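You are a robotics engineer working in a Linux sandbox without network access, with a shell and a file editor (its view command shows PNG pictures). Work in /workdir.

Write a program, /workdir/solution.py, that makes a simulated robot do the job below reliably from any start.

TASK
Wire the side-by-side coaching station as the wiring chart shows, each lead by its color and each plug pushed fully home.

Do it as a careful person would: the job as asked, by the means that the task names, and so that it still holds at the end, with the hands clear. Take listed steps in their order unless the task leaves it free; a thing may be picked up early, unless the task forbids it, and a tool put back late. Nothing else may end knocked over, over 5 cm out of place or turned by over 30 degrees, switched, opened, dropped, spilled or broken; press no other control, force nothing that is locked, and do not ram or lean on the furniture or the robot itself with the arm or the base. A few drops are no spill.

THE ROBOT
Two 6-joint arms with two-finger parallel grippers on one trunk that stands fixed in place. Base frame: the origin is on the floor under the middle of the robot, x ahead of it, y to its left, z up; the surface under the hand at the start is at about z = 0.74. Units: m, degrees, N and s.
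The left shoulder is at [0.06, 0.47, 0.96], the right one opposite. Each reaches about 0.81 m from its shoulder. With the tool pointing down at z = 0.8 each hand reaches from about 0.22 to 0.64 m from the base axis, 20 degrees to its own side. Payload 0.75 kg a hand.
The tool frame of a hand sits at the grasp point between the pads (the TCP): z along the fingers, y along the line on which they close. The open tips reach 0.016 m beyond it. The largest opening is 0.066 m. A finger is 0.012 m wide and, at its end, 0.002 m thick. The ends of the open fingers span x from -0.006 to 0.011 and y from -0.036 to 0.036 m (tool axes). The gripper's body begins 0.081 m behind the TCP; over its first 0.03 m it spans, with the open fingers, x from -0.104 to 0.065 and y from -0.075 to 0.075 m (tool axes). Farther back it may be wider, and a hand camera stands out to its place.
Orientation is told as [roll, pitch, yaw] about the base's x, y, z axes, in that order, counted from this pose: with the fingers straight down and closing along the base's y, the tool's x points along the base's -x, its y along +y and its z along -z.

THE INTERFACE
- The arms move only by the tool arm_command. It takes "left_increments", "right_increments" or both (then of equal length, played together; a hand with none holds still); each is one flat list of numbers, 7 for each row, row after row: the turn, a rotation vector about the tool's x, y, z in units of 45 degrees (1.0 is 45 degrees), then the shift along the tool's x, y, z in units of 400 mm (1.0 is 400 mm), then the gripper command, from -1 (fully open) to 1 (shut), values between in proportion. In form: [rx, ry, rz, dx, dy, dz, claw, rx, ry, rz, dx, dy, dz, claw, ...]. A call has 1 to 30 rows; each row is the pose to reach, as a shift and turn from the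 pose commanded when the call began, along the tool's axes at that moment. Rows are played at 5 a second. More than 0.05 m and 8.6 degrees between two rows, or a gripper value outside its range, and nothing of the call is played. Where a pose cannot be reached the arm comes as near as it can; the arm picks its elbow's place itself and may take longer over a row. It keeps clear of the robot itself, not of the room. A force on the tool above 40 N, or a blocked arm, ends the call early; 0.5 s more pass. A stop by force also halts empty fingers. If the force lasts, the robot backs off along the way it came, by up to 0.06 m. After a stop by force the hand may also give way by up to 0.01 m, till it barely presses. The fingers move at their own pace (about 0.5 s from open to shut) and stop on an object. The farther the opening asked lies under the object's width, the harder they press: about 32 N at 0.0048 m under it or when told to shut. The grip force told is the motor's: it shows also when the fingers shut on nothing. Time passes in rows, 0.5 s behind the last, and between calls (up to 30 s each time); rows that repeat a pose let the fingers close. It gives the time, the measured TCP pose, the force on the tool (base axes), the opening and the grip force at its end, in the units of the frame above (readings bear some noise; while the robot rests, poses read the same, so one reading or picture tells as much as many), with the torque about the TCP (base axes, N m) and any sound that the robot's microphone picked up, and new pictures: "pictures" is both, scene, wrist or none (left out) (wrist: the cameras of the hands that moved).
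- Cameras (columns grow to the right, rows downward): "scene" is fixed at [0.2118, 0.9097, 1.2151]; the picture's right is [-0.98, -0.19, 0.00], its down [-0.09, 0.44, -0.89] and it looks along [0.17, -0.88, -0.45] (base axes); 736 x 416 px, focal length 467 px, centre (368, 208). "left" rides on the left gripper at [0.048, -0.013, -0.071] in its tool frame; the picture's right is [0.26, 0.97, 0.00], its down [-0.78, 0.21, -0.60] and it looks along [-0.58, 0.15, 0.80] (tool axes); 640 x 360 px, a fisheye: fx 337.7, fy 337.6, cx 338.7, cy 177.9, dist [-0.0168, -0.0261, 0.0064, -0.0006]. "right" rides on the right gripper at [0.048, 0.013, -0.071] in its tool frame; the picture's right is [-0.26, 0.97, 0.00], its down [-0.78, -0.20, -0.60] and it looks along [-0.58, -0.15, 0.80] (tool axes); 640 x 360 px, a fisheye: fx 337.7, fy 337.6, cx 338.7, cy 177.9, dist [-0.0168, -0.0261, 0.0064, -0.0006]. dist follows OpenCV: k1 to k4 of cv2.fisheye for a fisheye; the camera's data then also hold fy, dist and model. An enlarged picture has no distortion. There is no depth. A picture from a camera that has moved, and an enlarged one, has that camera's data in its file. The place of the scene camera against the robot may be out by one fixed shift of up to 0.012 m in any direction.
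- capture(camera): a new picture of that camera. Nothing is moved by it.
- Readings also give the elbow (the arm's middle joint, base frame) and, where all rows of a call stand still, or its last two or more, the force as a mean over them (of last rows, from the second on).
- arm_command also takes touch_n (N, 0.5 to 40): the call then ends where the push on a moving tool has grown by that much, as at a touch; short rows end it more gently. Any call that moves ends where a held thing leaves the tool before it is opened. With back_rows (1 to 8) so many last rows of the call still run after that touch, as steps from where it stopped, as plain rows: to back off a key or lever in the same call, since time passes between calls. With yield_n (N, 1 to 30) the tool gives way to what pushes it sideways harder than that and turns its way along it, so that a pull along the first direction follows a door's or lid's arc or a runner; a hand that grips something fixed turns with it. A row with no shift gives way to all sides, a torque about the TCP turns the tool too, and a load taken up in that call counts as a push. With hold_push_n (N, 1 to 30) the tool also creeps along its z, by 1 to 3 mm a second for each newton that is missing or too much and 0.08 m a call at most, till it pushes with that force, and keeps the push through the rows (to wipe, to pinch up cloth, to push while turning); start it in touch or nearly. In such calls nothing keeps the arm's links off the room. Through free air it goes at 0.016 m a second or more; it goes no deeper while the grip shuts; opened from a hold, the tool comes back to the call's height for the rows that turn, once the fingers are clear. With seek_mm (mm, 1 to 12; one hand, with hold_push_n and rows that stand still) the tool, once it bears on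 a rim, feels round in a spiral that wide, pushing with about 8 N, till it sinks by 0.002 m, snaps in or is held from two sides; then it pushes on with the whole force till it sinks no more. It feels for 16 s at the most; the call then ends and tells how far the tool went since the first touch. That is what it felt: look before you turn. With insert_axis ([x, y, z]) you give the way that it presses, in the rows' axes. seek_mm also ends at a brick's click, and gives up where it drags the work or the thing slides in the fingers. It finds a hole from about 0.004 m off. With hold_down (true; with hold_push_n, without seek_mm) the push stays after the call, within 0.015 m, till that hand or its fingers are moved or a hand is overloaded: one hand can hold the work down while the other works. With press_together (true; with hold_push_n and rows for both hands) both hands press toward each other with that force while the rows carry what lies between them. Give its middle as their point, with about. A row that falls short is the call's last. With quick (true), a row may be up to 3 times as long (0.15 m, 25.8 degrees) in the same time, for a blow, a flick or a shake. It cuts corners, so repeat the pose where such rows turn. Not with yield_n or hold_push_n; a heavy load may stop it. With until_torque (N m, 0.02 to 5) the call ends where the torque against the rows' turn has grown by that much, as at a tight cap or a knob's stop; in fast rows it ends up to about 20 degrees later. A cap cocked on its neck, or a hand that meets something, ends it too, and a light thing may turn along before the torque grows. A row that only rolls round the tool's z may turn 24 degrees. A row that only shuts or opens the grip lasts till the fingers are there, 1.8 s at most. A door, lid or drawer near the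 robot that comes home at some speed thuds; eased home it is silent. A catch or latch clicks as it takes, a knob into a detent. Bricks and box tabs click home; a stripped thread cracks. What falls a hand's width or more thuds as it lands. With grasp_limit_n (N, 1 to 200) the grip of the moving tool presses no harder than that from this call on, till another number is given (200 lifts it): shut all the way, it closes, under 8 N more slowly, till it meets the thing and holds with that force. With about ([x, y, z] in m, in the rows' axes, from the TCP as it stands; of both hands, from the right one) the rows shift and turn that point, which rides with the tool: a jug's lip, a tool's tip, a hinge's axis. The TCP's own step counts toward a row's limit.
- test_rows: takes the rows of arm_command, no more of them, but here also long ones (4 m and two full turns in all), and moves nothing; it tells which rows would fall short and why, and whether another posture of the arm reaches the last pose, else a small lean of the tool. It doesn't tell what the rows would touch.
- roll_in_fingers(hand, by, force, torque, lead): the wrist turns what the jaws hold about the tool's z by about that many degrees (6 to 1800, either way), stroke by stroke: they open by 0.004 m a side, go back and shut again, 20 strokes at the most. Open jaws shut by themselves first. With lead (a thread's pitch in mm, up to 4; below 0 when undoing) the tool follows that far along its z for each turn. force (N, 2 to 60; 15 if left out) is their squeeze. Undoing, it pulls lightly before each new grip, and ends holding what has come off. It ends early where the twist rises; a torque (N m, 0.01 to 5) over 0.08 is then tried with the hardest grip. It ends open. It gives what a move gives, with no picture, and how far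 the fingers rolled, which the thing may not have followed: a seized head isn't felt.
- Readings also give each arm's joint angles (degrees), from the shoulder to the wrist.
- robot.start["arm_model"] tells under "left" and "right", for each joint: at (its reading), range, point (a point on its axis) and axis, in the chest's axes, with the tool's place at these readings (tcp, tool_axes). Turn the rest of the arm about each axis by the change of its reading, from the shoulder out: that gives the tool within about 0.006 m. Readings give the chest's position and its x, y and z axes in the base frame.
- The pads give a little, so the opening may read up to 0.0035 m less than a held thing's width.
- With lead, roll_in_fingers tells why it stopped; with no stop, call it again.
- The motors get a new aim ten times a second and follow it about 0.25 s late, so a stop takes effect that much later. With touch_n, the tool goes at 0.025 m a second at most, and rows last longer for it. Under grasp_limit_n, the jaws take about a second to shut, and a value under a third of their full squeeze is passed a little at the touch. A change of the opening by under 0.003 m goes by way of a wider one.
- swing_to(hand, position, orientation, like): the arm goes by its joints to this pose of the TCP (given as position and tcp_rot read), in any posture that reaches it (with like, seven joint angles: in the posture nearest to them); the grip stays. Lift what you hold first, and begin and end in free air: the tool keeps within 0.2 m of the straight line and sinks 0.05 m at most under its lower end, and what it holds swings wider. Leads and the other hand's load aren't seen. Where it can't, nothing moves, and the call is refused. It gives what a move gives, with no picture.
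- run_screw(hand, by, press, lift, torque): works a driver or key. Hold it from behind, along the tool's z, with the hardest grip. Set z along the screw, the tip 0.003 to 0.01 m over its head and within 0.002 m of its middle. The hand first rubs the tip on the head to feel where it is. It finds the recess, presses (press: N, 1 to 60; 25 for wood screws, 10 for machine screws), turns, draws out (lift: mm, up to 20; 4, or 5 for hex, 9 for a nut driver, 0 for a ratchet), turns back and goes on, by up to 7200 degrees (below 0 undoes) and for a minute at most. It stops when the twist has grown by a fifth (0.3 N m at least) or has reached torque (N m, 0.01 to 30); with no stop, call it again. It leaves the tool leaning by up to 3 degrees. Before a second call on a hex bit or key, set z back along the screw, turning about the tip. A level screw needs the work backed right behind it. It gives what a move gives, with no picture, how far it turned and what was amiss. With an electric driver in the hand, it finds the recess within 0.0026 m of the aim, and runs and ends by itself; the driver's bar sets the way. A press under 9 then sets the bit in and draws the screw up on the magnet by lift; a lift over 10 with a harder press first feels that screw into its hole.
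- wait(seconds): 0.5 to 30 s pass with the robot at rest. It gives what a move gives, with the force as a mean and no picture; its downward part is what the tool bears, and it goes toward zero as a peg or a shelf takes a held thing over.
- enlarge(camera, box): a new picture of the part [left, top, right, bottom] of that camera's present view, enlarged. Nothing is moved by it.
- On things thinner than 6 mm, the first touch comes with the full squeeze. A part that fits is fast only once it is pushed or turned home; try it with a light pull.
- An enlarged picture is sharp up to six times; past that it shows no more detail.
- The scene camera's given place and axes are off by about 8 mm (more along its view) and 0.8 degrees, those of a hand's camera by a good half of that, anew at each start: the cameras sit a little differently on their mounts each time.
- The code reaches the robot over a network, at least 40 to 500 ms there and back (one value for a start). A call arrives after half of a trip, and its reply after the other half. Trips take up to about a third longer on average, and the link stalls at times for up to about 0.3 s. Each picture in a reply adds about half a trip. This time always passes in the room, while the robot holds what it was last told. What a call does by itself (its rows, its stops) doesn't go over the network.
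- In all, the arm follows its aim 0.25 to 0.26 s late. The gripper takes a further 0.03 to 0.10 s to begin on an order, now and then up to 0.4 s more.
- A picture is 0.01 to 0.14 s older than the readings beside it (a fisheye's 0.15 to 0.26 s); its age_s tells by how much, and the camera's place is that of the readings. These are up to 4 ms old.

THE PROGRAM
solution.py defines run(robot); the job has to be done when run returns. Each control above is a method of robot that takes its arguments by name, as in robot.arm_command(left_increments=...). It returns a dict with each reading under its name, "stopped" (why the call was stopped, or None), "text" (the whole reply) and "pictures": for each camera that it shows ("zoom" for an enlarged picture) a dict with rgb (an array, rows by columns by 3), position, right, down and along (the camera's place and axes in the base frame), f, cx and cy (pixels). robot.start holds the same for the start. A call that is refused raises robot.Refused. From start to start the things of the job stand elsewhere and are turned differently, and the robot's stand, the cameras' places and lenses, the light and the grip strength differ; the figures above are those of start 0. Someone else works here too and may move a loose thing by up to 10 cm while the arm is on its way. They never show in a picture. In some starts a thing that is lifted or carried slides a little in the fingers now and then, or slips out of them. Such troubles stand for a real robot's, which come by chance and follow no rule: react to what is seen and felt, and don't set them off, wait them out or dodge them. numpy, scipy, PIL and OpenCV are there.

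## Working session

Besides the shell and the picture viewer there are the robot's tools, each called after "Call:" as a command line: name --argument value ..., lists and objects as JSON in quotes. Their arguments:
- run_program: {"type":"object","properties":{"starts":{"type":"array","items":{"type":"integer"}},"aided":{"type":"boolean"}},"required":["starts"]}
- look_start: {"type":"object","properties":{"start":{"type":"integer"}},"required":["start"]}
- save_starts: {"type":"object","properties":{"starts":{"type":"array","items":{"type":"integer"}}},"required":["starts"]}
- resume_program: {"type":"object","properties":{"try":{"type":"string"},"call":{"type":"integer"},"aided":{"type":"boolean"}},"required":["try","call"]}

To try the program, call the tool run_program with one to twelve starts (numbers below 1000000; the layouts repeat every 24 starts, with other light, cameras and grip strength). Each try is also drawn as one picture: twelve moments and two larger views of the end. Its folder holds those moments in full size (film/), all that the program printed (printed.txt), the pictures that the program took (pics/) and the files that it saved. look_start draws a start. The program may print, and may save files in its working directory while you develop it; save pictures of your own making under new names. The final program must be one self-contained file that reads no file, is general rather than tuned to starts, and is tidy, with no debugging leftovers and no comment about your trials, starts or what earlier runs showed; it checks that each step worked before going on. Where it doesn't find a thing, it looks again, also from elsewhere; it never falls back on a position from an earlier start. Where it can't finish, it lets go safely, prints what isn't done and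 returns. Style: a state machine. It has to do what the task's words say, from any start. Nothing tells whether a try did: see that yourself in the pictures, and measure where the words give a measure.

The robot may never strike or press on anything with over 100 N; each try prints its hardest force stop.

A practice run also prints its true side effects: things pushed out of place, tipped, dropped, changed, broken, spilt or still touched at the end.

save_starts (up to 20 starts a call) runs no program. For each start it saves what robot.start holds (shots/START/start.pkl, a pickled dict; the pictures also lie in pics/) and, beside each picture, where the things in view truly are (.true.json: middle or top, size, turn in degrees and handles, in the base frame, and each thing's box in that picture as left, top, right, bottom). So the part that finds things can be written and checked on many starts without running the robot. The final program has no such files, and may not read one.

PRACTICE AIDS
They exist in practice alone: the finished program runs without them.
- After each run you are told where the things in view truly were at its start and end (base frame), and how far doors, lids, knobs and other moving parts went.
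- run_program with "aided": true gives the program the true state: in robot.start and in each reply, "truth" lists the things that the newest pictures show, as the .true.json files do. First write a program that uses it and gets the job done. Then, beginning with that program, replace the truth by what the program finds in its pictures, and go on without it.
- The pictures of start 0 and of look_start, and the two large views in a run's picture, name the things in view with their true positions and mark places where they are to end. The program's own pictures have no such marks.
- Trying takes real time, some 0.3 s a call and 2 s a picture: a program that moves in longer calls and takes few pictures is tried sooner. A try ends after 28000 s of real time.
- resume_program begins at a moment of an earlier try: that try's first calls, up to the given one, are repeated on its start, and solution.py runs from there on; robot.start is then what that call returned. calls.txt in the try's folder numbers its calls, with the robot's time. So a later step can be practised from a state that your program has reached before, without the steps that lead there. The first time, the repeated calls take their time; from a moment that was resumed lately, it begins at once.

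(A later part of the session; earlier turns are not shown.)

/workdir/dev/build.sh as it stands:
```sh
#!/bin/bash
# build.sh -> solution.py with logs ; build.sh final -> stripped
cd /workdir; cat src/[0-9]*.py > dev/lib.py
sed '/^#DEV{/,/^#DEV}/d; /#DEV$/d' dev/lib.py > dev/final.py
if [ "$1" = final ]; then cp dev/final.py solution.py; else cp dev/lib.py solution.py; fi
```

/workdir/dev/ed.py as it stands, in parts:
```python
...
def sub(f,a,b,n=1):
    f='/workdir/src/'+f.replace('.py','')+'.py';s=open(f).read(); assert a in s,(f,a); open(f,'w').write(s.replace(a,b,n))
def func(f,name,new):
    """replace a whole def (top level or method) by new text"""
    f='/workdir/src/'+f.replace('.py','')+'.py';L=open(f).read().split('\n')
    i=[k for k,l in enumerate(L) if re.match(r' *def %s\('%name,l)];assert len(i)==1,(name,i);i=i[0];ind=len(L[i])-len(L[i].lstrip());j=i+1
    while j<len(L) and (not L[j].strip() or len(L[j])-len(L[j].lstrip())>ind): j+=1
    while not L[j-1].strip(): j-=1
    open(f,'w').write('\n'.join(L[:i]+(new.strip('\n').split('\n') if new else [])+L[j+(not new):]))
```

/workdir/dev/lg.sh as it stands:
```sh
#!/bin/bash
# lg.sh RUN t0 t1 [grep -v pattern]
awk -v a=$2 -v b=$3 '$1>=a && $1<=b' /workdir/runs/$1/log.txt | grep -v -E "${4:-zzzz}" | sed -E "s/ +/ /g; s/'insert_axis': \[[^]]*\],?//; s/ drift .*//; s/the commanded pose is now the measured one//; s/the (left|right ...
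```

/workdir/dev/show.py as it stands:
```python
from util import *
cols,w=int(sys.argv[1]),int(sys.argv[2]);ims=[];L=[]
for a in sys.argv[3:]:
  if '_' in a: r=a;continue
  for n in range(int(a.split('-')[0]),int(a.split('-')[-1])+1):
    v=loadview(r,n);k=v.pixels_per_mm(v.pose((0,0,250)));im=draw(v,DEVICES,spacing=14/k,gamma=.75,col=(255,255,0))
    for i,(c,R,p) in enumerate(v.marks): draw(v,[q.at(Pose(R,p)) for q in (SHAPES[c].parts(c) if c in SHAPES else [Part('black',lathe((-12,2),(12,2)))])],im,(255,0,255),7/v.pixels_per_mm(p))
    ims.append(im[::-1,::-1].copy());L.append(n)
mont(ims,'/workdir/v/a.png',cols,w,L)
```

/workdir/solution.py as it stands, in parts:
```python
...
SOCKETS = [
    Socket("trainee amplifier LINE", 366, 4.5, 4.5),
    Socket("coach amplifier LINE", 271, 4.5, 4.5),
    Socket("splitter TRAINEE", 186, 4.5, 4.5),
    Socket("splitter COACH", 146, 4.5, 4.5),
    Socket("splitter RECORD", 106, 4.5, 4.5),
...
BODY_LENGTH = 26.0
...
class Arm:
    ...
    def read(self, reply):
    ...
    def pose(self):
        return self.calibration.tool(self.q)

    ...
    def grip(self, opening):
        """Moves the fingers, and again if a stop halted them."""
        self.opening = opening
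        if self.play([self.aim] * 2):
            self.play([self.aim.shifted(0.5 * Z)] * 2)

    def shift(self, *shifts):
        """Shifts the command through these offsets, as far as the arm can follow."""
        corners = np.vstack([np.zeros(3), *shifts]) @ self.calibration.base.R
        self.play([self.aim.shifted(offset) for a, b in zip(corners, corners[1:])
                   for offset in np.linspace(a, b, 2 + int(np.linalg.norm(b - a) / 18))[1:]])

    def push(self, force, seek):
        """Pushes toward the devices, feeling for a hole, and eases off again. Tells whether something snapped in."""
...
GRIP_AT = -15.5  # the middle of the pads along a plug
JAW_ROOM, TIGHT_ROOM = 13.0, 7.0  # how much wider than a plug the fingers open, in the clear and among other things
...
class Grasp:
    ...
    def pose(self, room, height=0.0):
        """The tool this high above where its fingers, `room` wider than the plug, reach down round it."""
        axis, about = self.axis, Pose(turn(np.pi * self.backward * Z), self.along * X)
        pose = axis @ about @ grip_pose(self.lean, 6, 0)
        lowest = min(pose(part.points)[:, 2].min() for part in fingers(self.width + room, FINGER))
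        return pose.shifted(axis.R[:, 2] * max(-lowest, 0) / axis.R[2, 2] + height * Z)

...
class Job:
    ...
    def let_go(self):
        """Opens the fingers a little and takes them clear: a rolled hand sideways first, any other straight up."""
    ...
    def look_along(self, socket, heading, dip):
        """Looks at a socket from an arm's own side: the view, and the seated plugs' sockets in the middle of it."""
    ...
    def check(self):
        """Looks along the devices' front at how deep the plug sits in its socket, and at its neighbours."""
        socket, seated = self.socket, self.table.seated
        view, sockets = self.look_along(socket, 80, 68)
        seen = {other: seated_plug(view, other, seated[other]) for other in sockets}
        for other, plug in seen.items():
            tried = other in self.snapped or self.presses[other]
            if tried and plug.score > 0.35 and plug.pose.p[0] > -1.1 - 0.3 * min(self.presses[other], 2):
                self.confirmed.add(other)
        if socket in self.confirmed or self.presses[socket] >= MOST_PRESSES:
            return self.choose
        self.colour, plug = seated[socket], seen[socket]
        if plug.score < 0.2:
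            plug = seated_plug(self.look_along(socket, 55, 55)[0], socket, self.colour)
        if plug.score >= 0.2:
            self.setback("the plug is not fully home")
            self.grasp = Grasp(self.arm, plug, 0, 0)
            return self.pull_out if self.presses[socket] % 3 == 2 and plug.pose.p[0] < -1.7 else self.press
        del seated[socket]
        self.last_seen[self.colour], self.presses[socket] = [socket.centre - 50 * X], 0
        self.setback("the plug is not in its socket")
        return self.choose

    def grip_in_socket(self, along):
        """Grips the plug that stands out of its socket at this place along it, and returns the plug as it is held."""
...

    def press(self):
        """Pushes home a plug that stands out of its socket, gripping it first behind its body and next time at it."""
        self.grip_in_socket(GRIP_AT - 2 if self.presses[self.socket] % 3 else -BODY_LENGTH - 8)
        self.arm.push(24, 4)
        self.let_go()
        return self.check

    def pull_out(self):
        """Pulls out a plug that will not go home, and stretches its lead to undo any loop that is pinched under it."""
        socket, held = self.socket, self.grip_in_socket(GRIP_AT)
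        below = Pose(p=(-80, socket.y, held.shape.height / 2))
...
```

```bash
cd /workdir/dev; python show.py 3 620 022_start91 76-79 022_start72 70 69; ./lg.sh 022_start91 568 620 "zzz" | grep -E "==|seat|located|learn|hold_push"; ./lg.sh 023_start95 765 880 "zzz" | grep -E "==|seat|hold_push"; grep -h -E "== insert|hold_push" ../runs/023_start95/log.txt | sed -E "s/ +/ /g; s/'insert_axis': \[[^]]*\],?//" | cut -c1-230
```

```text
 570.1 located 136 179 0 0
 570.1 learn left [0.13 0.14 0.13 0.57 0.59 0.56] [-0.28 0.02 -0.11 -0.05 -0.15 -1.15]
 570.1 seat 0.51 [ 0.46 -0.13 -0.16] coach amplifier LINE
 570.1 seat 0.58 [ 0.51 -0.19 -0.39] trainee amplifier LINE
 570.1 == choose black trainee amplifier LINE 0
 570.1 == inspect black trainee amplifier LINE 0
 570.1 == check black splitter TRAINEE 0
 573.1 located 58 131 0 0
 573.1 learn left [0.13 0.14 0.13 0.56 0.56 0.55] [-0.02 -0. -0.04 -0.08 0.04 0.04]
 573.1 seat 0.55 [ 1.41 -0.28 -0.26] splitter COACH
 573.1 seat 0.54 [ 1.4 -0.1 0.12] splitter RECORD
 573.1 seat 0.54 [ 0.5 -0.3 -0.43] splitter TRAINEE
 573.1 == choose black splitter TRAINEE 0
 573.1 == inspect black splitter TRAINEE 0
 573.1 == check black splitter PHONE 0
 575.8 located 47 127 0 0
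 575.8 learn left [0.13 0.14 0.13 0.57 0.58 0.57] [ 0.01 -0.13 -0.04 -0.69 0.41 0.27]
 575.8 seat 0.6 [ 0.19 -0.65 -0.63] splitter PHONE
 575.8 seat 0.7 [-1.48 -0.33 -0.4 ] console AUDIO
 575.8 == choose black splitter PHONE 0
 575.8 == inspect black splitter PHONE 0
 575.8 == check black console AUDIO 0
 578.2 located 99 168 0 0
 578.2 learn left [0.14 0.14 0.14 0.59 0.61 0.58] [ 0.09 -0.08 0.04 -0.68 0.83 0.3 ]
 578.2 seat 0.66 [-0.54 0.27 -0.16] console NET
 578.2 seat 0.72 [-1.49 -0.02 -0.21] console AUDIO
 578.2 == press black console AUDIO 1.0
 604.5 #310 l [-38.9 -24.8 41.3] F [-20.8 13.1 -1. ] gap 5.8 {'hold_push_n': 24, 'seek_mm': 4, } went: [0.0023, 0.0, 0.0029]
 609.0 == check black console AUDIO 1.0
 613.4 located 93 161 0 0
 613.4 learn left [0.13 0.14 0.13 0.58 0.58 0.57] [ 0.13 -0.09 0.11 -0.39 0.79 0.13]
 613.4 seat 0.65 [-0.51 0.01 -0.32] console NET
 613.4 seat 0.67 [-0.17 -0.66 -0.98] console AUDIO
 613.4 == choose black console AUDIO 1.0
 613.4 == inspect black console AUDIO 1.0
 613.4 == check black recorder INPUT 1.0
 765.0 == insert red splitter RECORD 1.4
 769.5 #412 r [-15.5 105.9 42.4] F [-2.6 -2.2 3.8] gap 10.4 {'hold_push_n': 19, 'seek_mm': 1.5, } went: [0.0068, 0.0007, -0.0005] | heard: snap | stopped in row 6 (right hand): it sank and bears again, or is held from two sides; 
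 769.5 == let_go red splitter RECORD 1.4
 772.7 == choose red splitter RECORD 1.4
 772.7 == inspect red splitter RECORD 1.4
 772.7 == check red hub VOICE 1.4
 777.7 seat 0.62 [-2.81 1.53 -1.59] hub VOICE
 777.7 seat 0.47 [-0.23 -0.15 -0.09] hub USB
 777.7 == press blue hub VOICE 1.0
 803.6 #422 r [ -33.2 -342.9 38.7] F [-14. -4.3 -6.5] gap 5.5 {'hold_push_n': 24, 'seek_mm': 4, } went: [0.003, 0.0001, 0.0022]
 807.1 == check blue hub VOICE 1.0
 811.7 seat 0.45 [-0.6 0.81 -0.98] hub VOICE
 811.7 seat 0.54 [ 0.15 -0.06 -0.12] hub USB
 811.7 == choose blue hub VOICE 1.0
 811.7 == inspect blue hub VOICE 1.0
 811.7 == check blue recorder USB 1.0
 814.5 seat 0.53 [-0.4 0.15 -0.2 ] recorder USB
 814.5 seat 0.55 [ 1.32 0.28 -0.09] recorder INPUT
 814.5 == choose blue recorder USB 1.0
 814.5 == inspect blue recorder USB 1.0
 814.5 == check blue console NET 1.0
 817.5 seat 0.57 [-3.87 -0.72 0.01] console NET
 817.5 seat 0.64 [ 0.28 0.65 -0.55] console AUDIO
 817.5 == press blue console NET 2.0
 843.6 #437 r [-34.2 -93.7 37.9] F [-10.5 -4. -1. ] gap 6.1 {'hold_push_n': 24, 'seek_mm': 4, } went: [0.0045, -0.0006, -0.0005]
 847.5 == check blue console NET 2.0
 852.7 seat 0.48 [-0.46 0.07 -0.21] console NET
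 852.7 seat 0.66 [ 0.19 0.22 -0.66] console AUDIO
 852.7 == choose blue console NET 2.0
 852.7 == inspect blue console NET 2.0
 852.7 == check blue splitter PHONE 2.0
 855.8 seat 0.5 [ 0.48 0.65 -0.05] splitter COACH
 855.8 seat 0.58 [ 0.18 0.34 -0.7 ] splitter PHONE
 855.8 seat 0.52 [ 0.5 0.47 -0.34] splitter RECORD
 855.8 == choose blue splitter PHONE 2.0
 855.8 == inspect blue splitter PHONE 2.0
 855.8 == check blue splitter TRAINEE 2.0
 859.7 seat 0.41 [0.12 0.51 0.21] coach amplifier LINE
 859.7 seat 0.58 [-0.04 0.41 -0.24] splitter TRAINEE
 859.7 == choose blue splitter TRAINEE 2.0
 859.7 == inspect blue splitter TRAINEE 2.0
 859.7 == check blue trainee amplifier LINE 2.0
 868.4 seat 0.52 [ 0.51 -0.23 -0.1 ] coach amplifier LINE
 868.4 seat 0.56 [ 1.4 -0.21 -0.12] trainee amplifier LINE
 868.4 == choose blue trainee amplifier LINE 2.0
 868.4 == inspect blue trainee amplifier LINE 2.0
 112.6 == insert yellow splitter COACH 0
 117.5 #65 l [-17.6 145.2 40.8] F [-2.9 2.9 2.5] gap 10.4 {'hold_push_n': 19, 'seek_mm': 1.5, } the left tool went since the first touch: [0.0067, -0.0003, -0.0005] | heard: snap | stopped in row 6 (left hand): it sank and bears a
 149.2 == insert yellow coach amplifier LINE 0
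 154.7 #83 l [-13.6 270. 40.3] F [-2.6 -0.3 6.2] gap 10.4 {'hold_push_n': 19, 'seek_mm': 1.5, } the left tool went since the first touch: [0.0068, -0.0003, -0.0008] | heard: snap | stopped in row 6 (left hand): it sank and bears a
 183.1 == insert blue hub VOICE 0
 193.9 #101 r [ -13.3 -343.9 39.3] F [-4. 0.2 9.7] gap 13.9 {'hold_push_n': 19, 'seek_mm': 1.5, } the right tool went since the first touch: [0.0065, -0.0002, 0.0] | heard: snap | stopped in row 6 (right hand): it sank and bears a
 221.5 == insert blue console NET 0
 225.6 #119 r [-15.6 -93.9 40.4] F [-4.8 -1.9 5.8] gap 13.9 {'hold_push_n': 19, 'seek_mm': 1.5, } the right tool went since the first touch: [0.0065, 0.0003, 0.0005] | heard: snap | stopped in row 6 (right hand): it sank and bears
 253.2 == insert white recorder USB 0
 257.9 #139 r [ -13. -230.1 44.5] F [-3.9 -0.7 4.4] gap 14.8 {'hold_push_n': 19, 'seek_mm': 1.5, } the right tool went since the first touch: [0.0071, -0.0002, -0.0002] | heard: snap | stopped in row 6 (right hand): it sank and be
 290.3 == insert white hub USB 0
 307.7 #164 r [ -35.1 -304.3 39. ] F [-11.6 -0.3 0.3] gap 15.0 {'hold_push_n': 19, 'seek_mm': 1.5, } the right tool went since the first touch: [0.0008, 0.0002, -0.0006]
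 412.1 == insert white hub USB 3.2
 419.3 #225 r [ -14.4 -304.4 41.6] F [-5.1 0. 7.8] gap 14.8 {'hold_push_n': 19, 'seek_mm': 2.5, } the right tool went since the first touch: [0.0062, -0.0004, 0.0006] | heard: snap | stopped in row 6 (right hand): it sank and bear
 445.3 == insert green trainee amplifier LINE 0
 449.5 #242 l [-12.5 365.4 39.8] F [-3.1 1.2 7.1] gap 10.4 {'hold_push_n': 19, 'seek_mm': 1.5, } the left tool went since the first touch: [0.0068, 0.0, -0.0009] | heard: snap | stopped in row 6 (left hand): it sank and bears agai
 483.2 == insert green splitter TRAINEE 0
 487.5 #263 l [-15.7 185.5 38.3] F [ 0.3 -2. 7. ] gap 10.4 {'hold_push_n': 19, 'seek_mm': 1.5, } the left tool went since the first touch: [0.0125, 0.0003, -0.001] | heard: snap | stopped in row 6 (left hand): it sank and bears ag
 521.2 == insert black splitter PHONE 0
 525.5 #283 r [-16.8 66.9 41.4] F [0.8 3.1 8.4] gap 13.9 {'hold_push_n': 19, 'seek_mm': 1.5, } the right tool went since the first touch: [0.0076, 0.0003, 0.0005] | heard: snap | stopped in row 6 (right hand): it sank and bears ag
 562.6 == insert black console AUDIO 0
 570.6 #311 r [-14.9 -23. 40.6] F [-4.1 -1.9 1.7] gap 13.9 {'hold_push_n': 19, 'seek_mm': 1.5, } the right tool went since the first touch: [0.0065, 0.0005, -0.0002] | heard: snap | stopped in row 6 (right hand): it sank and bears
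 600.7 == insert red recorder INPUT 0
 604.9 #332 r [ -15. -187.9 40.6] F [-3. -0.7 6.6] gap 10.4 {'hold_push_n': 19, 'seek_mm': 1.5, } the right tool went since the first touch: [0.0066, 0.0001, -0.0005] | heard: snap | stopped in row 6 (right hand): it sank and bear
 765.0 == insert red splitter RECORD 1.4
 769.5 #412 r [-15.5 105.9 42.4] F [-2.6 -2.2 3.8] gap 10.4 {'hold_push_n': 19, 'seek_mm': 1.5, } the right tool went since the first touch: [0.0068, 0.0007, -0.0005] | heard: snap | stopped in row 6 (right hand): it sank and bear
 803.6 #422 r [ -33.2 -342.9 38.7] F [-14. -4.3 -6.5] gap 5.5 {'hold_push_n': 24, 'seek_mm': 4, } the right tool went since the first touch: [0.003, 0.0001, 0.0022]
 843.6 #437 r [-34.2 -93.7 37.9] F [-10.5 -4. -1. ] gap 6.1 {'hold_push_n': 24, 'seek_mm': 4, } the right tool went since the first touch: [0.0045, -0.0006, -0.0005]
```

View /workdir/v/a.png

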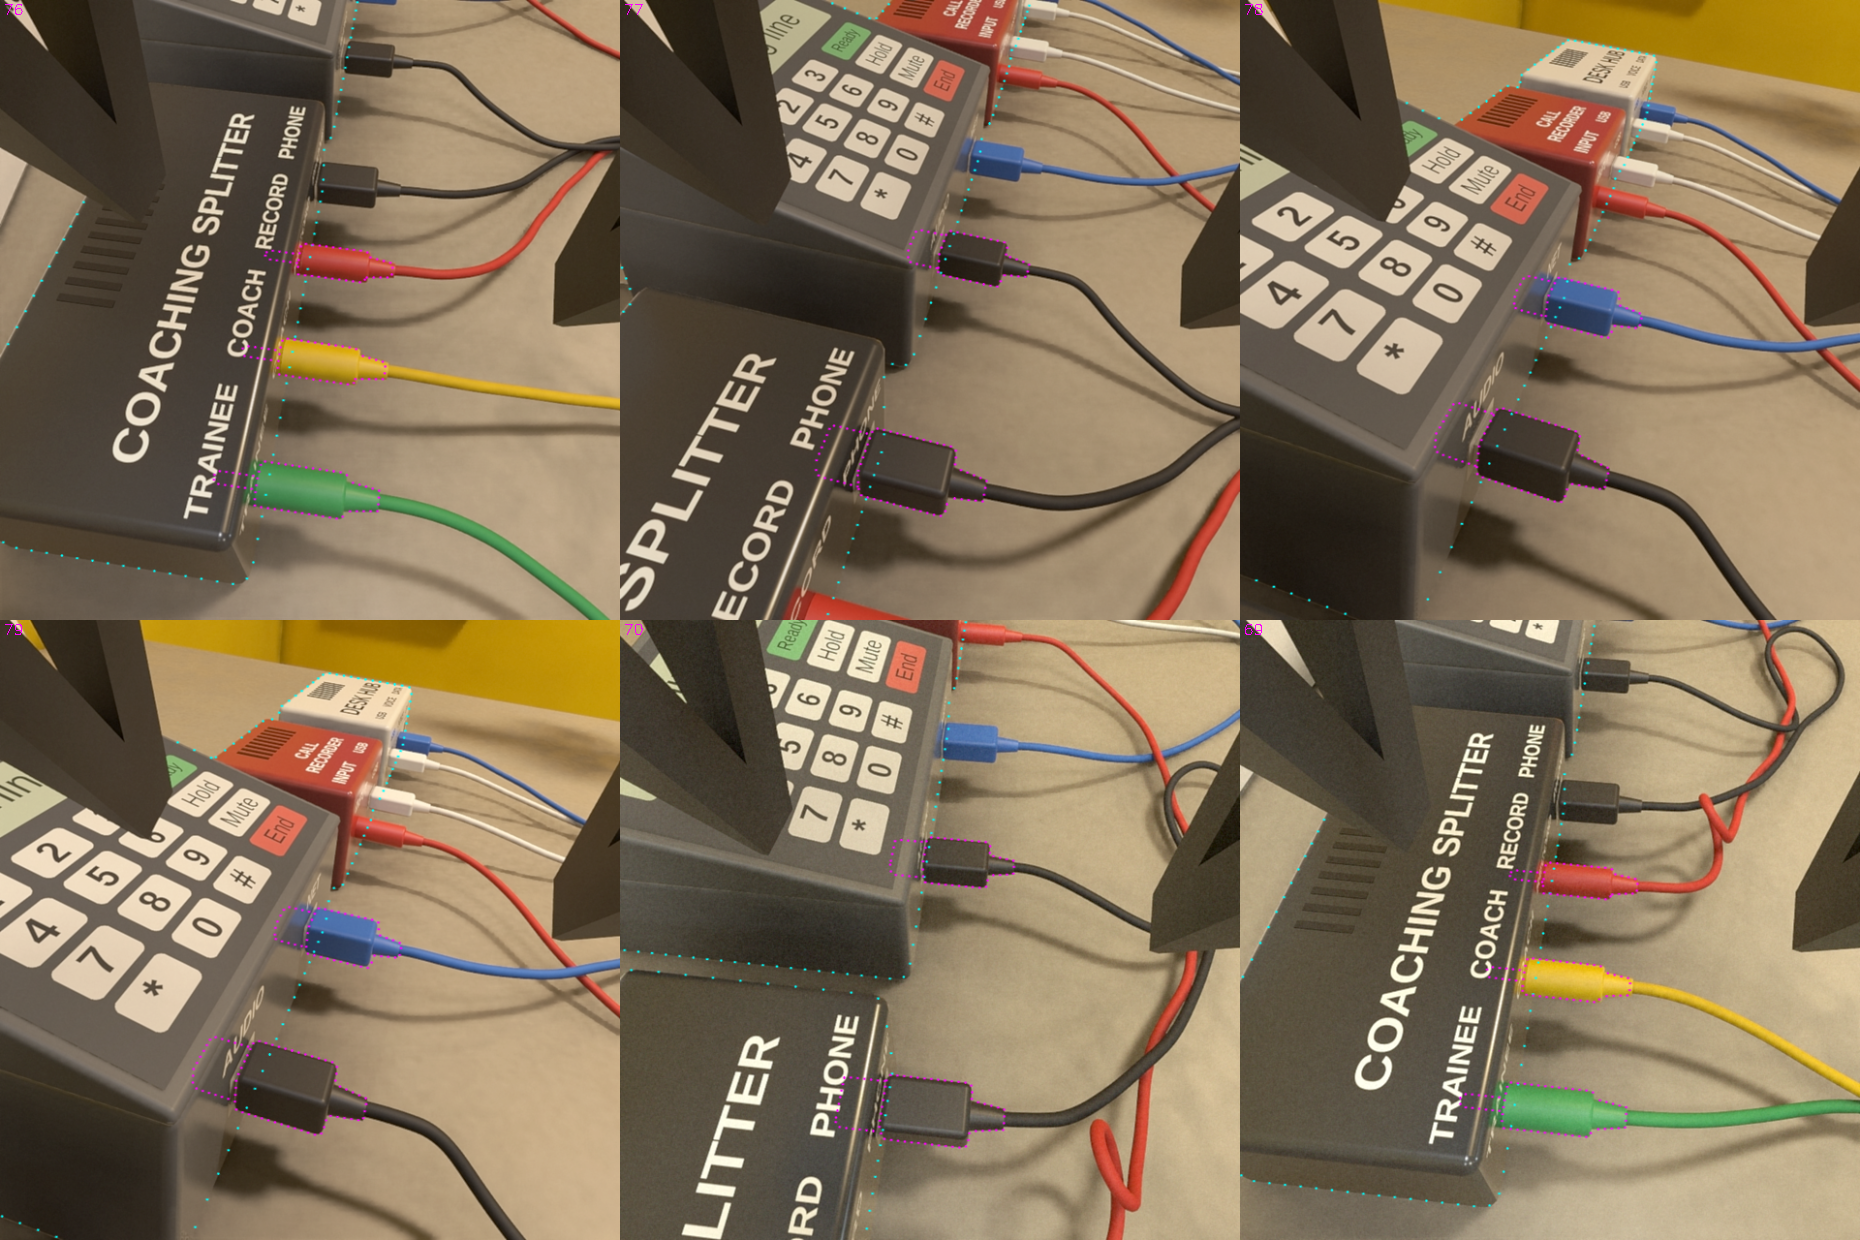

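```bash
cd /workdir/dev; cat mkres.py res34.sh ed.py; tail -30 ../runs/023_start104/calls.txt | cut -c1-120; grep -n "== inspect" ../runs/023_start104/log.txt | head -2
```

```text
# mkres.py layout x y "vacant names" limit : solution.py for resume_program
from util import *
st=pickle.load(open(f'/workdir/shots/{sys.argv[1]}/start.pkl','rb'))
am=json.loads(json.dumps(st['arm_model'],default=lambda a:a.tolist()))
src=open('lib.py').read()+f'''
DEV_LIMIT={sys.argv[5]}
class _R:
    def __init__(s,r): s.r=r; s.start=dict(r.wait(seconds=0.5)); s.start["arm_model"]={am!r}; s.start["pictures"]={{c:r.capture(camera=c)["pictures"][c] for c in("left","right","scene")}}
    def __getattr__(s,n): return getattr(s.r,n)
def run(robot):
    global find_station
    find_station=lambda p:Pose(p=({sys.argv[2]},{sys.argv[3]},740))
    J=Job(_R(robot))
    def preset():
        J.wiring=dict(zip(SOCKETS,'green yellow green yellow red black black blue red white white blue'.split()))
        J.table.seated={{s:c for s,c in J.wiring.items() if s.name not in {sys.argv[4]!r}}};J.snapped=set(J.table.seated)
        return J.survey
    J.read_chart=preset
    J.run();flush()
'''
open('/workdir/solution.py','w').write(src)
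python mkres.py 10 581 38 "" ${1:-520}; python - <<'E'
s=open('/workdir/solution.py').read()
s=s.replace("J.table.seated={s:c for s,c in J.wiring.items() if s.name not in ''};J.snapped=set(J.table.seated)\n        return J.survey","J.table.seated={s:c for s,c in J.wiring.items() if c=='yellow'};J.snapped={SOCKETS[3]};J.presses[SOCKETS[1]]=2\n        for o in SHAPES:\n            if o!='yellow': J.setbacks[o]=99\n        return J.choose").replace("    J.read_chart=preset","    J.read_chart=preset;J.arms=J.arms[:1];J.arm=J.arms[0]")
open('/workdir/solution.py','w').write(s)
E
import re
def sub(f,a,b,n=1):
    f='/workdir/src/'+f.replace('.py','')+'.py';s=open(f).read(); assert a in s,(f,a); open(f,'w').write(s.replace(a,b,n))
def func(f,name,new):
    """replace a whole def (top level or method) by new text"""
    f='/workdir/src/'+f.replace('.py','')+'.py';L=open(f).read().split('\n')
    i=[k for k,l in enumerate(L) if re.match(r' *def %s\('%name,l)];assert len(i)==1,(name,i);i=i[0];ind=len(L[i])-len(L[i].lstrip());j=i+1
    while j<len(L) and (not L[j].strip() or len(L[j])-len(L[j].lstrip())>ind): j+=1
    while not L[j-1].strip(): j-=1
    open(f,'w').write('\n'.join(L[:i]+(new.strip('\n').split('\n') if new else [])+L[j+(not new):]))
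271 500.2 s arm_command
272 501.5 s arm_command
273 502.7 s arm_command
274 504.8 s arm_command
275 504.9 s enlarge
276 511.2 s arm_command
277 511.3 s enlarge
278 512.8 s arm_command
279 513.6 s arm_command
280 514.4 s arm_command
281 515.4 s arm_command
282 516.5 s arm_command
283 517.3 s arm_command
284 521.5 s arm_command
285 522.7 s arm_command
286 524.3 s arm_command
287 529.2 s arm_command
288 529.3 s enlarge
289 532.1 s arm_command
290 532.2 s enlarge
291 535.0 s arm_command
292 535.1 s enlarge
293 538.4 s arm_command
294 538.5 s enlarge
295 541.7 s arm_command
296 541.8 s enlarge
297 546.3 s arm_command
298 549.9 s arm_command
299 550.0 s enlarge
300 554.0 s arm_command
882: 524.3 == inspect black splitter PHONE 0
892: 529.2 == inspect black hub VOICE 0
```

```bash
cd /workdir; cat src/70_plan.py
```

```text
# ---------------------------------------------------------------- planning

LEANS = np.radians([22, 30, 16, 38, 46])
ROLLS = np.radians([0, -12, 12, -22, 22, -30, 30])
SLANT = np.radians([2.2, 0, 1.5])  # half of the roll and yaw that a socket's play allows a plug
GRIP_AT = -15.5  # the middle of the pads along a plug
JAW_ROOM, TIGHT_ROOM = 13.0, 7.0  # how much wider than a plug the fingers open, in the clear and among other things
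SHADOW_OR_THING = 0.6  # how much a black patch on the table counts as clutter
AROUND_PLUG = grid(range(-33, 18, 3), range(-21, 22, 3), (0,))


def shove(pose, goal):
    """How far a move to the goal drives a plug back along its stiff cable, whose loop then pushes other things."""
    return max((pose.p - goal) @ pose.R[:, 0], 0)


def grip_pose(lean, depth, along=GRIP_AT):
    """The tool in a plug's frame, with the fingertips `depth` past the plug's axis."""
    R = tool_axes(0, lean)
    tips = grid((-1.5, 8.5), (0,), (16,)) @ R.T
    middle = tips.mean(axis=0)
    on_axis = middle - R[:, 2] * (middle[2] - tips[:, 2].min() - depth) / R[2, 2]
    return Pose(R, along * X - on_axis)


def entry(arm, socket, tool):
    """The strain, and the plug's pose when home, if held by a tool at this pose in its frame.

    Where the socket is at the end of the arm's reach, the plug is slanted a little toward the shoulder.
    """
    options = []
    for share in (0, 1, 2):
        home = Pose(turn(-arm.side * share * SLANT), socket.centre)
        options.append((max(arm.strain(home.shifted(x * X) @ tool) for x in (3, -30)) + 0.4 * share, home))
    return min(options, key=lambda option: option[0])


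def first_touch(arm, socket, shape):
    """Where a plug is to be, from home, as its tip meets the socket.

    That is a little toward the shoulder, since the soft arm pushes away from there; a flat plug looks lower than it is.
    """
    to_shoulder = unit(arm.calibration.base(arm.linkage.points[1]) - socket.centre)
    return np.array([-shape.tip[0], to_shoulder[1] * (0.6 if shape.round else 1.1), 0.25 if shape.round else -0.6])


@lru_cache(maxsize=None)
def entry_strain(arm, socket, lean):
    return entry(arm, socket, grip_pose(lean, 6))[0]


@dataclass
class Grasp:
    """A way of taking a plug off the table."""
    arm: Arm
    plug: Plug
    lean: float
    roll: float
    backward: bool = False
    along: float = GRIP_AT
    room: float = JAW_ROOM
    covered: bool = False
    cost: float = np.inf

    @property
    def axis(self):
        """The plug's frame once the shut fingers have set it square to them."""
        return Pose(self.plug.footprint.R @ turn(self.plug.pitch * Y) @ turn(self.roll * X), self.plug.pose.p)

    @property
    def width(self):
        return self.plug.span(self.axis.R[:, 1])

    @property
    def squaring(self):
        """How far the fingers roll a flat plug as they shut."""
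        return 0.0 if self.plug.shape.round else wrap(4 * (self.roll - self.plug.roll)) / 4

    def pose(self, room, height=0.0):
        """The tool this high above where its fingers, `room` wider than the plug, reach down round it."""
        axis, about = self.axis, Pose(turn(np.pi * self.backward * Z), self.along * X)
        pose = axis @ about @ grip_pose(self.lean, 6, 0)
        lowest = min(pose(part.points)[:, 2].min() for part in fingers(self.width + room, FINGER))
        return pose.shifted(axis.R[:, 2] * max(-lowest, 0) / axis.R[2, 2] + height * Z)

    @property
    def hover(self):
        pose = self.pose(JAW_ROOM, 50)
        return pose.shifted(-30 * pose.R[:, 2] * (1, 1, 0))


@dataclass
class Tow:
    """A plug that is to be drawn by its cable: where it is or was lost from sight, and how far it is from the grip."""
    end: np.ndarray
    length: float
    least: float = 40.0  # how far it has to be drawn

    def landing(self, spot):
        """Where the plug comes to lie if the grip is taken to this spot, on the table or above it."""
        way, reach = (spot - self.end) * (1, 1, 0), np.sqrt(max(self.length ** 2 - spot[2] ** 2, 0))
        return self.end + unit(way) * max(np.linalg.norm(way) - reach, 0)


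class Search:
    """The odds that a lead's missing plug lies at each place on the table."""
    PLACES = np.moveaxis(np.mgrid[-300:81:20, -580:621:20, 6:7][..., 0], 0, -1).astype(float)

    def __init__(self, colour, hints, ends):
        x, y, _ = np.moveaxis(self.PLACES, -1, 0)
        self.colour, self.room = colour, np.where((x > -10) & (abs(y) < 410) | (x < -270), 0.03, 1)
        self.odds = self.room * (0.001 + 0.05 * self.near(np.mean(ends, axis=0), 250) + sum(self.near(hint, 50) for hint in hints))

    def near(self, point, reach):
        return np.exp(-0.5 * np.sum((self.PLACES - point) ** 2, axis=-1) / reach ** 2)

    @property
    def likeliest(self):
        return self.PLACES.reshape(-1, 3)[ndimage.gaussian_filter(self.odds, 2.5, mode="constant").argmax()]

    def take_in(self, view, plugs):
        """Lowers the odds where the view shows the table, and raises them where the lead leaves it and at unclear plugs."""
        uv = view.project(self.PLACES)
        lead = view.likeness(self.colour) * (view.hidden | cv2.dilate(view.built, np.ones((41, 41))) == 0)
        coloured = sample(cv2.dilate(lead, np.ones((25, 25))), uv) > 0.6
        clear = ndimage.minimum_filter(view.shows_well(self.PLACES), 3)
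        leaving = np.minimum(8 * ndimage.gaussian_filter(np.float32(coloured & ~clear), 2), 1)
        self.odds *= (1 - 0.8 * self.near(self.likeliest, 60)) * np.where(clear, 0.03 + 0.15 * coloured, 0.7 + 4 * leaving)
        self.odds += sum(self.odds.max() * self.room * self.near(plug.middle, 40) for plug in plugs if plug.score < 0.45)


class Table:
    """What is known to lie on the table and to sit in the sockets."""
    CORNER = np.array([-320.0, -640.0])
    CELLS = (440, 1280)

    def __init__(self):
        self.loose, self.seated = [], {}
        self.failed = []  # plugs as they lay when a try at taking them failed
        self.random, self.whim = np.random.default_rng(0), 0.0  # whim: how much chance varies the choice of grasp
        self.clutter = np.full(self.CELLS, 0.3, np.float32)
        self.cells = np.dstack([np.moveaxis(np.indices(self.CELLS), 0, -1) + self.CORNER + 0.5, np.full(self.CELLS, 2.0)])

    def update(self, view, colours):
        """Takes over what the view shows: the clutter, and the loose plugs of these colours."""
        seen = view.shows_well(self.cells)
        things = np.max([view.likeness(colour) * (SHADOW_OR_THING if colour == "black" else 1) for colour in SHAPES], axis=0)
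        self.clutter[seen] = sample(things, view.project(self.cells[seen]))
        view.built = view.built | view.cover([part.at(Pose(p=socket.centre)) for socket, colour in self.seated.items()
                                              for part in SHAPES[colour].parts(colour)], 3.0)
        found = [plug for colour in colours for plug in find_plugs(view, colour)]
        for plug in found: mark([view], plug.colour, plug.pose); note("    plug", plug.colour, plug.middle, plug.pose.heading / DEG, plug.score, plug.roll / DEG, *plug.under, *["over:" + c for c in plug.over])  #DEV

        def same(new, old, within):
            return new.colour == old.colour and view.apart(new.middle, old.middle) < within

        def outdated(old):
            body = old.pose(grid(range(-34, 0, 4), (-2, 2), (0,)))
            gone = view.shows_well(body).all() and sample(view.likeness(old.colour), view.project(body)).mean() < 0.2
            return gone or any(same(new, old, 12) and (new.score > old.score - 0.1 or not same(new, old, 7)) for new in found)

        for new in found:
            new.over = new.over.union(*[old.over for old in self.loose if same(new, old, 7)])
        kept = [old for old in self.loose if not outdated(old)]
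        self.loose = kept + [new for new in found if not any(same(new, old, 12) for old in kept)]
        return found

    def close_look(self, view, expected):
        """Takes over a close view of a plug or a piece of cable, and returns that as the view shows it."""
        self.forget(expected)
        found = self.update(view, [expected.colour])
        if expected.shape is CORD:
            return sharpened(view, refit(view, expected, spread((0, 0, 4), (1, 5.5, 0))), spread(0.5, 0.4))
        near = [plug for plug in found if view.apart(plug.middle, expected.middle) < 25]
        if not any(view.apart(plug.pose.p, expected.pose.p) < 8 for plug in near):
            near.append(expected)
        plug = max((judged(view, lying_plug(view, guess)) for guess in near),
                   key=lambda plug: plug.score - view.apart(plug.middle, expected.middle) / 100)
        self.loose = [other for other in self.loose if other.colour != plug.colour or view.apart(other.middle, plug.middle) > 10] + [plug]
        return plug

    def failures(self, plug):
        return sum(plug.is_at(other, 15) for other in self.failed)

    def trust(self, plug):
        return min(plug.score, 0.65) - 0.05 * self.failures(plug) * (plug.score < 0.6)

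    def unplugged(self, colour):
        return 2 - list(self.seated.values()).count(colour)

    def plugs(self, colour, least=0.3):
        """The likeliest loose plugs of a lead."""
        likely = [plug for plug in self.loose if plug.colour == colour and self.trust(plug) > least]
        return sorted(likely, key=self.trust, reverse=True)[:self.unplugged(colour)]

    def anchors(self, colour):
        """Where the lead is plugged in."""
        return [socket.centre for socket, seated in self.seated.items() if seated == colour]

    def all_found(self, colour):
        return len(self.plugs(colour, 0.45)) == self.unplugged(colour)

    def buries(self, socket, plugs):
        """How much a plug in this socket would stand in the way of taking these loose ones."""
        return sum(ramp(abs(plug.middle[1] - socket.y), 45, 20) * ramp(plug.middle[0], -150, -50) for plug in plugs)

    def forget(self, plug):
        self.loose = [other for other in self.loose if not plug.is_at(other, 8)]

    def litter(self, points):
        """The share of these places on the table that something covers."""
        return sample(self.clutter, (points[:, :2] - self.CORNER)[:, ::-1], 1.0).mean()

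    def beside(self, plug, along, width):
        """The share of two strips, either side of a plug at this place along it, that something covers."""
        strip = grid(along + np.arange(-7, 7), plug.across / 2 + np.arange(2, width), (0,))
        places = plug.footprint(np.vstack([strip, strip * (1, -1, 1)]))
        others = [other.footprint.inv(places) + BODY_LENGTH / 2 * X for other in self.loose if other.score > 0.5 and not plug.is_at(other, 10)]
        return max([self.litter(places)] + [np.all(abs(local) < (15, 7, 1), axis=1).mean() for local in others])

    def in_the_way(self, plug):
        """How much lies where the fingers would close on a plug, at the best place along it, and that place."""
        return min((self.beside(plug, x, 9) + abs(x - GRIP_AT) / 40, x) for x in GRIP_AT + np.arange(-3, 3))

    def clearance(self, pose, opening):
        """The hand's distance from the devices, the chart's side of the table and the seated plugs."""
        boxes = [[(150, -450, 0), (500, 450, 300)]]
        for part in DEVICES:
            low, high = part.points.min(axis=0), part.points.max(axis=0)
            boxes += [[low, (*high[:2], (2 * DEVICE_HEIGHT + high[2]) / 3)], [low + 30 * X, high + 10 * Z]]
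        boxes += [socket.centre + [(-40, -7, -6), (0, 7, 6)] for socket in self.seated]
        low, high = np.array(boxes, float).transpose(1, 0, 2)[:, :, None]
        points = pose(hand_points(round(opening)))
        points = points[points[:, 0] > -60]
        return np.linalg.norm(points - np.clip(points, low, high), axis=2).min(initial=20)

    def grasp_cost(self, grasp):
        upper_finger = (grasp.width + 3) * abs(np.sin(grasp.roll))
        if abs(grasp.squaring) > 31 * DEG or upper_finger > grasp.plug.middle[2] + grasp.plug.span(Z) / 2 - 1:
            return np.inf
        pose = grasp.pose(JAW_ROOM)
        cost = grasp.arm.strain(pose)
        if cost == np.inf or pose(np.vstack(HAND))[:, 2].min() < 5:
            return np.inf
        room = min(self.clearance(pose, grasp.width + JAW_ROOM), self.clearance(grasp.hover, 44))
        if room < 2 or grasp.arm.strain(grasp.hover) == np.inf:
            return np.inf
        cost += self.whim * self.random.random() + (grasp.squaring / (24 * DEG)) ** 4
        return cost + 2 * ramp(room, 9, 2) + (grasp.roll / (18 * DEG)) ** 2 + abs(grasp.lean - LEANS[0]) / (30 * DEG)

    def direct_grasp(self, arms, plug, socket, rolls=ROLLS):
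        """The easiest grasp with which the same hand can also put the plug into the socket, or None."""
        grasps, rolls = [], [roll for roll in rolls if plug.shape.round or abs(roll - plug.roll) < 45 * DEG]
        for arm, lean in product(arms, LEANS):
            strain = entry_strain(arm, socket, lean)
            for roll in rolls if strain < np.inf else ():
                grasps.append(Grasp(arm, plug, lean, roll))
                grasps[-1].cost = 1.5 * strain + 0.4 * (lean < LEANS[0]) + self.grasp_cost(grasps[-1])
        return min((grasp for grasp in grasps if grasp.cost < np.inf), key=lambda grasp: grasp.cost, default=None)

    def any_grasp(self, arms, plug):
        """The easiest grasp for moving the plug on the table, or None."""
        grasps = [Grasp(arm, plug, *how) for arm in arms for how in product(np.radians([22, 0, 38, -20]), ROLLS, (False, True))]
        turned = plug.shape is CORD and plug.pose.R[0, 0] < -0.3
        for grasp in grasps:
            grasp.cost = self.grasp_cost(grasp) + (grasp.backward != turned)
        return min((grasp for grasp in grasps if grasp.cost < np.inf), key=lambda grasp: grasp.cost, default=None)

    def tows(self, arms, path, colour, tow):
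        """Ways (cost, grasp, tow) of gripping a cable along this path; `tow` holds for the path's start."""
        options = []
        for length, piece in list(cord_pieces(path, colour))[:50:2]:
            hindrance = self.in_the_way(piece)[0] + 0.2 * self.failures(piece)
            if hindrance < 0.2 + 0.25 * self.whim and len(options) < 5 and (grasp := self.any_grasp(arms, piece)):
                options.append((grasp.cost + 12 * hindrance + length / 30, grasp, replace(tow, length=tow.length + length)))
        return options

    def set_down(self, arm, pose, held):
        """The pose lowered till the fingertips or what they hold all but touch the table, or None if it is awkward."""
        points = np.vstack([hand_points(round(arm.gap + 6)), held.points])
        pose = pose.shifted((2.5 - pose(points)[:, 2].min()) * Z)
        return pose if arm.strain(pose) < 1.2 and self.clearance(pose, 30) > 8 and pose(held.middle)[2] < 30 else None

    def resting_place(self, arms, arm, held, socket, roll):
        """The tool's pose that lays the held plug, rolled, on a bare spot from which it can be plugged in."""
        now, anchors = arm.pose @ held.pose, self.anchors(held.colour)
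        spots = [Pose(turn(heading * DEG * Z), (x, y, held.shape.height / 2))
                 for x, y, heading in product(range(-135, -50, 25), range(-420, 440, 30), range(-90, 181, 30))]

        def trouble(spot):
            taut = any(np.linalg.norm(spot.p - anchor) > 300 for anchor in anchors)
            way = np.linalg.norm(spot.p - now.p) + 1.5 * abs(spot.p[1] - socket.y) + 2 * shove(now, spot.p)
            turning = abs(wrap(spot.heading - now.heading)) + 0.8 * abs(spot.heading)
            return 10 * taut + 12 * self.litter(spot(AROUND_PLUG)) + way / 300 + turning / 3

        easiest = 1.5 * min(entry_strain(taker, socket, lean) for taker, lean in product(arms, LEANS))
        fallback = None
        for spot in sorted(spots, key=trouble)[:400]:
            pose = self.set_down(arm, spot @ Pose(turn(roll * X)) @ held.pose.inv, held)
            grasp = pose and self.direct_grasp(arms, replace(held, pose=spot), socket, (0,))
            if grasp and grasp.cost < easiest + 2 + self.whim:
                return pose
            fallback = fallback or pose
        return fallback

    def stretching_place(self, arm, held, socket):
        """The tool's pose that holds a plug up and away from the devices, as far as its lead allows, or None."""
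        spots = grid((-150, -110), socket.y + np.arange(-150, 151, 50), (150, 200, 250))
        anchors = self.anchors(held.colour) or [socket.centre]
        stretch = np.linalg.norm(spots - anchors[0], axis=1)
        order = np.argsort(np.where(stretch < 360, -stretch, stretch) + 60 * self.random.random(len(spots)))
        poses = (Pose(p=spot) @ held.pose.inv for spot in spots[order])
        return next((pose for pose in poses if arm.strain(pose) < 1.5), None)

    def towing_poses(self, arm, held, tow, spots):
        """The tool's poses with the held cable at these spots, first those that draw its plug onto a bare place in the open."""
        now = arm.pose @ held.pose
        for anchor in (end - 60 * X for end in self.anchors(held.colour)):
            slack = max(CORD_LENGTH - tow.length - 40, np.linalg.norm(now.p - anchor))
            spots = spots[np.linalg.norm(spots - anchor, axis=1) <= slack]

        def trouble(spot):
            drawn, landing = np.linalg.norm(spot - tow.end) - tow.length, tow.landing(spot)
            outside = max(abs(landing[0] + 130) - 45, 0) + max(tow.least - drawn, 0)
            litter = self.litter(landing + AROUND_PLUG) + 0.3 * self.litter(spot + AROUND_PLUG)
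            return outside / 20 + 6 * litter + np.linalg.norm(spot - now.p) / 120

        for spot in sorted(spots, key=trouble)[:100]:
            swing = wrap(np.arctan2(*(tow.end - spot)[1::-1]) - now.heading)
            for share in (0.7, 0.35, 0):
                yield Pose(turn((now.heading + share * swing) * Z), spot) @ held.pose.inv

    def towing_place(self, arm, held, tow):
        """The tool's pose that lays the held cable down so that its plug is drawn into the open, or None."""
        poses = self.towing_poses(arm, held, tow, grid(range(-200, -50, 20), range(-480, 500, 20), (2,)))
        return next(filter(None, (self.set_down(arm, pose, held) for pose in poses)), None)

    def hauling_place(self, arm, held, tow):
        """The tool's pose that raises the held cable so that its plug is drawn straight in from the table's edge, or None."""
        spots = grid(range(-160, 21, 20), arm.pose.p[1] + np.arange(-60, 61, 30), np.linspace(35, max(0.8 * tow.length, 40), 6))
        poses = self.towing_poses(arm, held, tow, spots)
        return next((pose for pose in poses if arm.strain(pose) < 1.5 and self.clearance(pose, 30) > 15), None)
```

```bash
cd /workdir/dev; python - <<'E'
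from ed import *
sub('80_job','view, sockets = self.look_along(socket, 80, 68)','view, sockets = self.look_along(socket, 48, 62)')
sub('80_job','self.look_along(socket, 55, 55)[0]','self.look_along(socket, 75, 66)[0]')
sub('80_job','plug.pose.p[0] > -1.1 - 0.3','plug.pose.p[0] > -0.9 - 0.25')
sub('80_job','"""Looks along the devices\' front at how deep the plug sits in its socket, and at its neighbours."""','"""Looks aslant at the devices\' front to see how deep the plug sits in its socket, and its neighbours too."""')
func('80_job','press','''
    def press(self):
        """Pushes home a plug that stands out of its socket, gripping it first behind its body and next time at it."""
        held = self.grip_in_socket(GRIP_AT - 2 if self.presses[self.socket] % 3 else -BODY_LENGTH - 8)
        if not self.arm.push(24, 4):
            self.arm.shift(5 * X, 10 * X)
        self.arm.grip(held.shape.width + TIGHT_ROOM)
        self.let_go()
        return self.check
''')
E
./build.sh; python mkres.py 8 484 -112 "" 1100; python - <<'E'
s=open('/workdir/solution.py').read()
s=s.replace("J.snapped=set(J.table.seated)\n        return J.survey","J.snapped={SOCKETS[i] for i in (0,1,3,4,8)}\n        return J.choose")
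open('/workdir/solution.py','w').write(s)
E
tail -14 ../solution.py
```

```text
DEV_LIMIT=1100
class _R:
    def __init__(s,r): s.r=r; s.start=dict(r.wait(seconds=0.5)); s.start["arm_model"]={'left': {'at': [55.91, 35.67, 0.0, 53.87, 0.05, 91.34, 55.74], 'range': [[-175.0, 175.0], [-104.0, 70.0], [0.0, 0.0], [2.0, 178.0], [-175.0, 175.0], [-105.0, 126.0], [-175.0, 175.0]], 'point': [[0.06, 0.47, -0.0481], [0.06, 0.47, 0.0], [0.06, 0.47, 0.0], [0.1852, 0.2851, 0.209], [0.2972, 0.1194, 0.2106], [0.3533, 0.0366, 0.2114], [0.3523, 0.0379, 0.1067]], 'axis': [[0.0, 0.0, -1.0], [0.8282, 0.5605, 0.0], [0.0, 0.0, 0.0], [0.8282, 0.5605, 0.0], [-0.5604, 0.8282, -0.0081], [0.8282, 0.5605, -0.0009], [0.0094, -0.0122, 0.9999]], 'slides': [False, False, False, False, False, False, False], 'tcp': [0.3515, 0.039, 0.0117], 'tool_axes': [[-1.0, 0.0022, 0.0086], [0.0023, 0.9999, 0.0122], [-0.0086, 0.0122, -0.9999]]}, 'right': {'at': [18.41, -1.07, 0.0, 92.93, 0.02, 88.58, 18.25], 'range': [[-175.0, 175.0], [-104.0, 70.0], [0.0, 0.0], [2.0, 178.0], [-175.0, 175.0], [-105.0, 126.0], [-175.0, 175.0]], 'point': [[0.06, -0.47, -0.048], [0.06, -0.47, 0.0], [0.06, -0.47, 0.0], [0.1112, -0.453, 0.3011], [0.3009, -0.3898, 0.2946], [0.3957, -0.3583, 0.2913], [0.3949, -0.3585, 0.1866]], 'axis': [[0.0, 0.0, 1.0], [-0.3158, 0.9488, 0.0], [0.0, 0.0, 0.0], [-0.3158, 0.9488, 0.0], [0.9483, 0.3156, -0.0325], [-0.3158, 0.9488, 0.0004], [-0.0075, -0.0021, -1.0]], 'slides': [False, False, False, False, False, False, False], 'tcp': [0.3943, -0.3587, 0.0916], 'tool_axes': [[-1.0, -0.002, 0.0067], [-0.002, 1.0, -0.0021], [-0.0067, -0.0021, -1.0]]}}; s.start["pictures"]={c:r.capture(camera=c)["pictures"][c] for c in("left","right","scene")}
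    def __getattr__(s,n): return getattr(s.r,n)
def run(robot):
    global find_station
    find_station=lambda p:Pose(p=(484,-112,740))
    J=Job(_R(robot))
    def preset():
        J.wiring=dict(zip(SOCKETS,'green yellow green yellow red black black blue red white white blue'.split()))
        J.table.seated={s:c for s,c in J.wiring.items() if s.name not in ''};J.snapped={SOCKETS[i] for i in (0,1,3,4,8)}
        return J.choose
    J.read_chart=preset
    J.run();flush()
```

Call:
resume_program --try "023_start104" --call 300

```text
start 104: the program ran to its end; ended at 906 s after 152 calls; force stops 0; side effects: none; picture: runs/024_start104/film.png
truly, at the start (base frame, m): green lead middle [0.26, 0.237, 0.743]; green plug middle [0.296, 0.367, 0.746], turned -25.0 degrees; green plug middle [0.339, 0.346, 0.746], turned -25.0 degrees; black lead middle [0.273, -0.243, 0.743]; black plug middle [0.254, -0.109, 0.746], turned -2.0 degrees; black plug middle [0.302, -0.111, 0.746], turned -2.0 degrees; white lead middle [0.244, -0.495, 0.742]; white plug middle [0.255, -0.362, 0.745], turned -15.0 degrees; white plug middle [0.301, -0.375, 0.745], turned -15.0 degrees; yellow lead middle [0.448, 0.206, 0.743]; yellow plug middle [0.423, 0.337, 0.746], turned 4.0 degrees; yellow plug middle [0.471, 0.341, 0.746], turned 4.0 degrees; red lead middle [0.339, -0.146, 0.743]; red plug middle [0.344, -0.008, 0.746], turned -20.0 degrees; red plug middle [0.389, -0.025, 0.746], turned -20.0 degrees; blue lead middle [0.339, -0.404, 0.743]
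truly, at the end (base frame, m): green lead middle [0.343, 0.164, 0.753]; green plug middle [0.469, 0.255, 0.768], turned -90.0 degrees; green plug middle [0.469, 0.074, 0.768], turned -89.0 degrees; black lead middle [0.338, -0.091, 0.752]; black plug middle [0.468, -0.045, 0.768], turned -91.0 degrees; black plug middle [0.468, -0.135, 0.768], turned -91.0 degrees; white lead middle [0.337, -0.381, 0.753]; white plug middle [0.465, -0.34, 0.768], turned -95.0 degrees; white plug middle [0.466, -0.415, 0.768], turned -90.0 degrees; yellow lead middle [0.339, 0.099, 0.752]; yellow plug middle [0.469, 0.16, 0.768], turned -90.0 degrees; yellow plug middle [0.469, 0.035, 0.768], turned -90.0 degrees; red lead middle [0.364, -0.165, 0.75]; red plug middle [0.469, -0.005, 0.768], turned -89.0 degrees; red plug middle [0.469, -0.299, 0.768], turned -91.0 degrees; blue lead middle [0.362, -0.345, 0.754]
All plugs are home.
```

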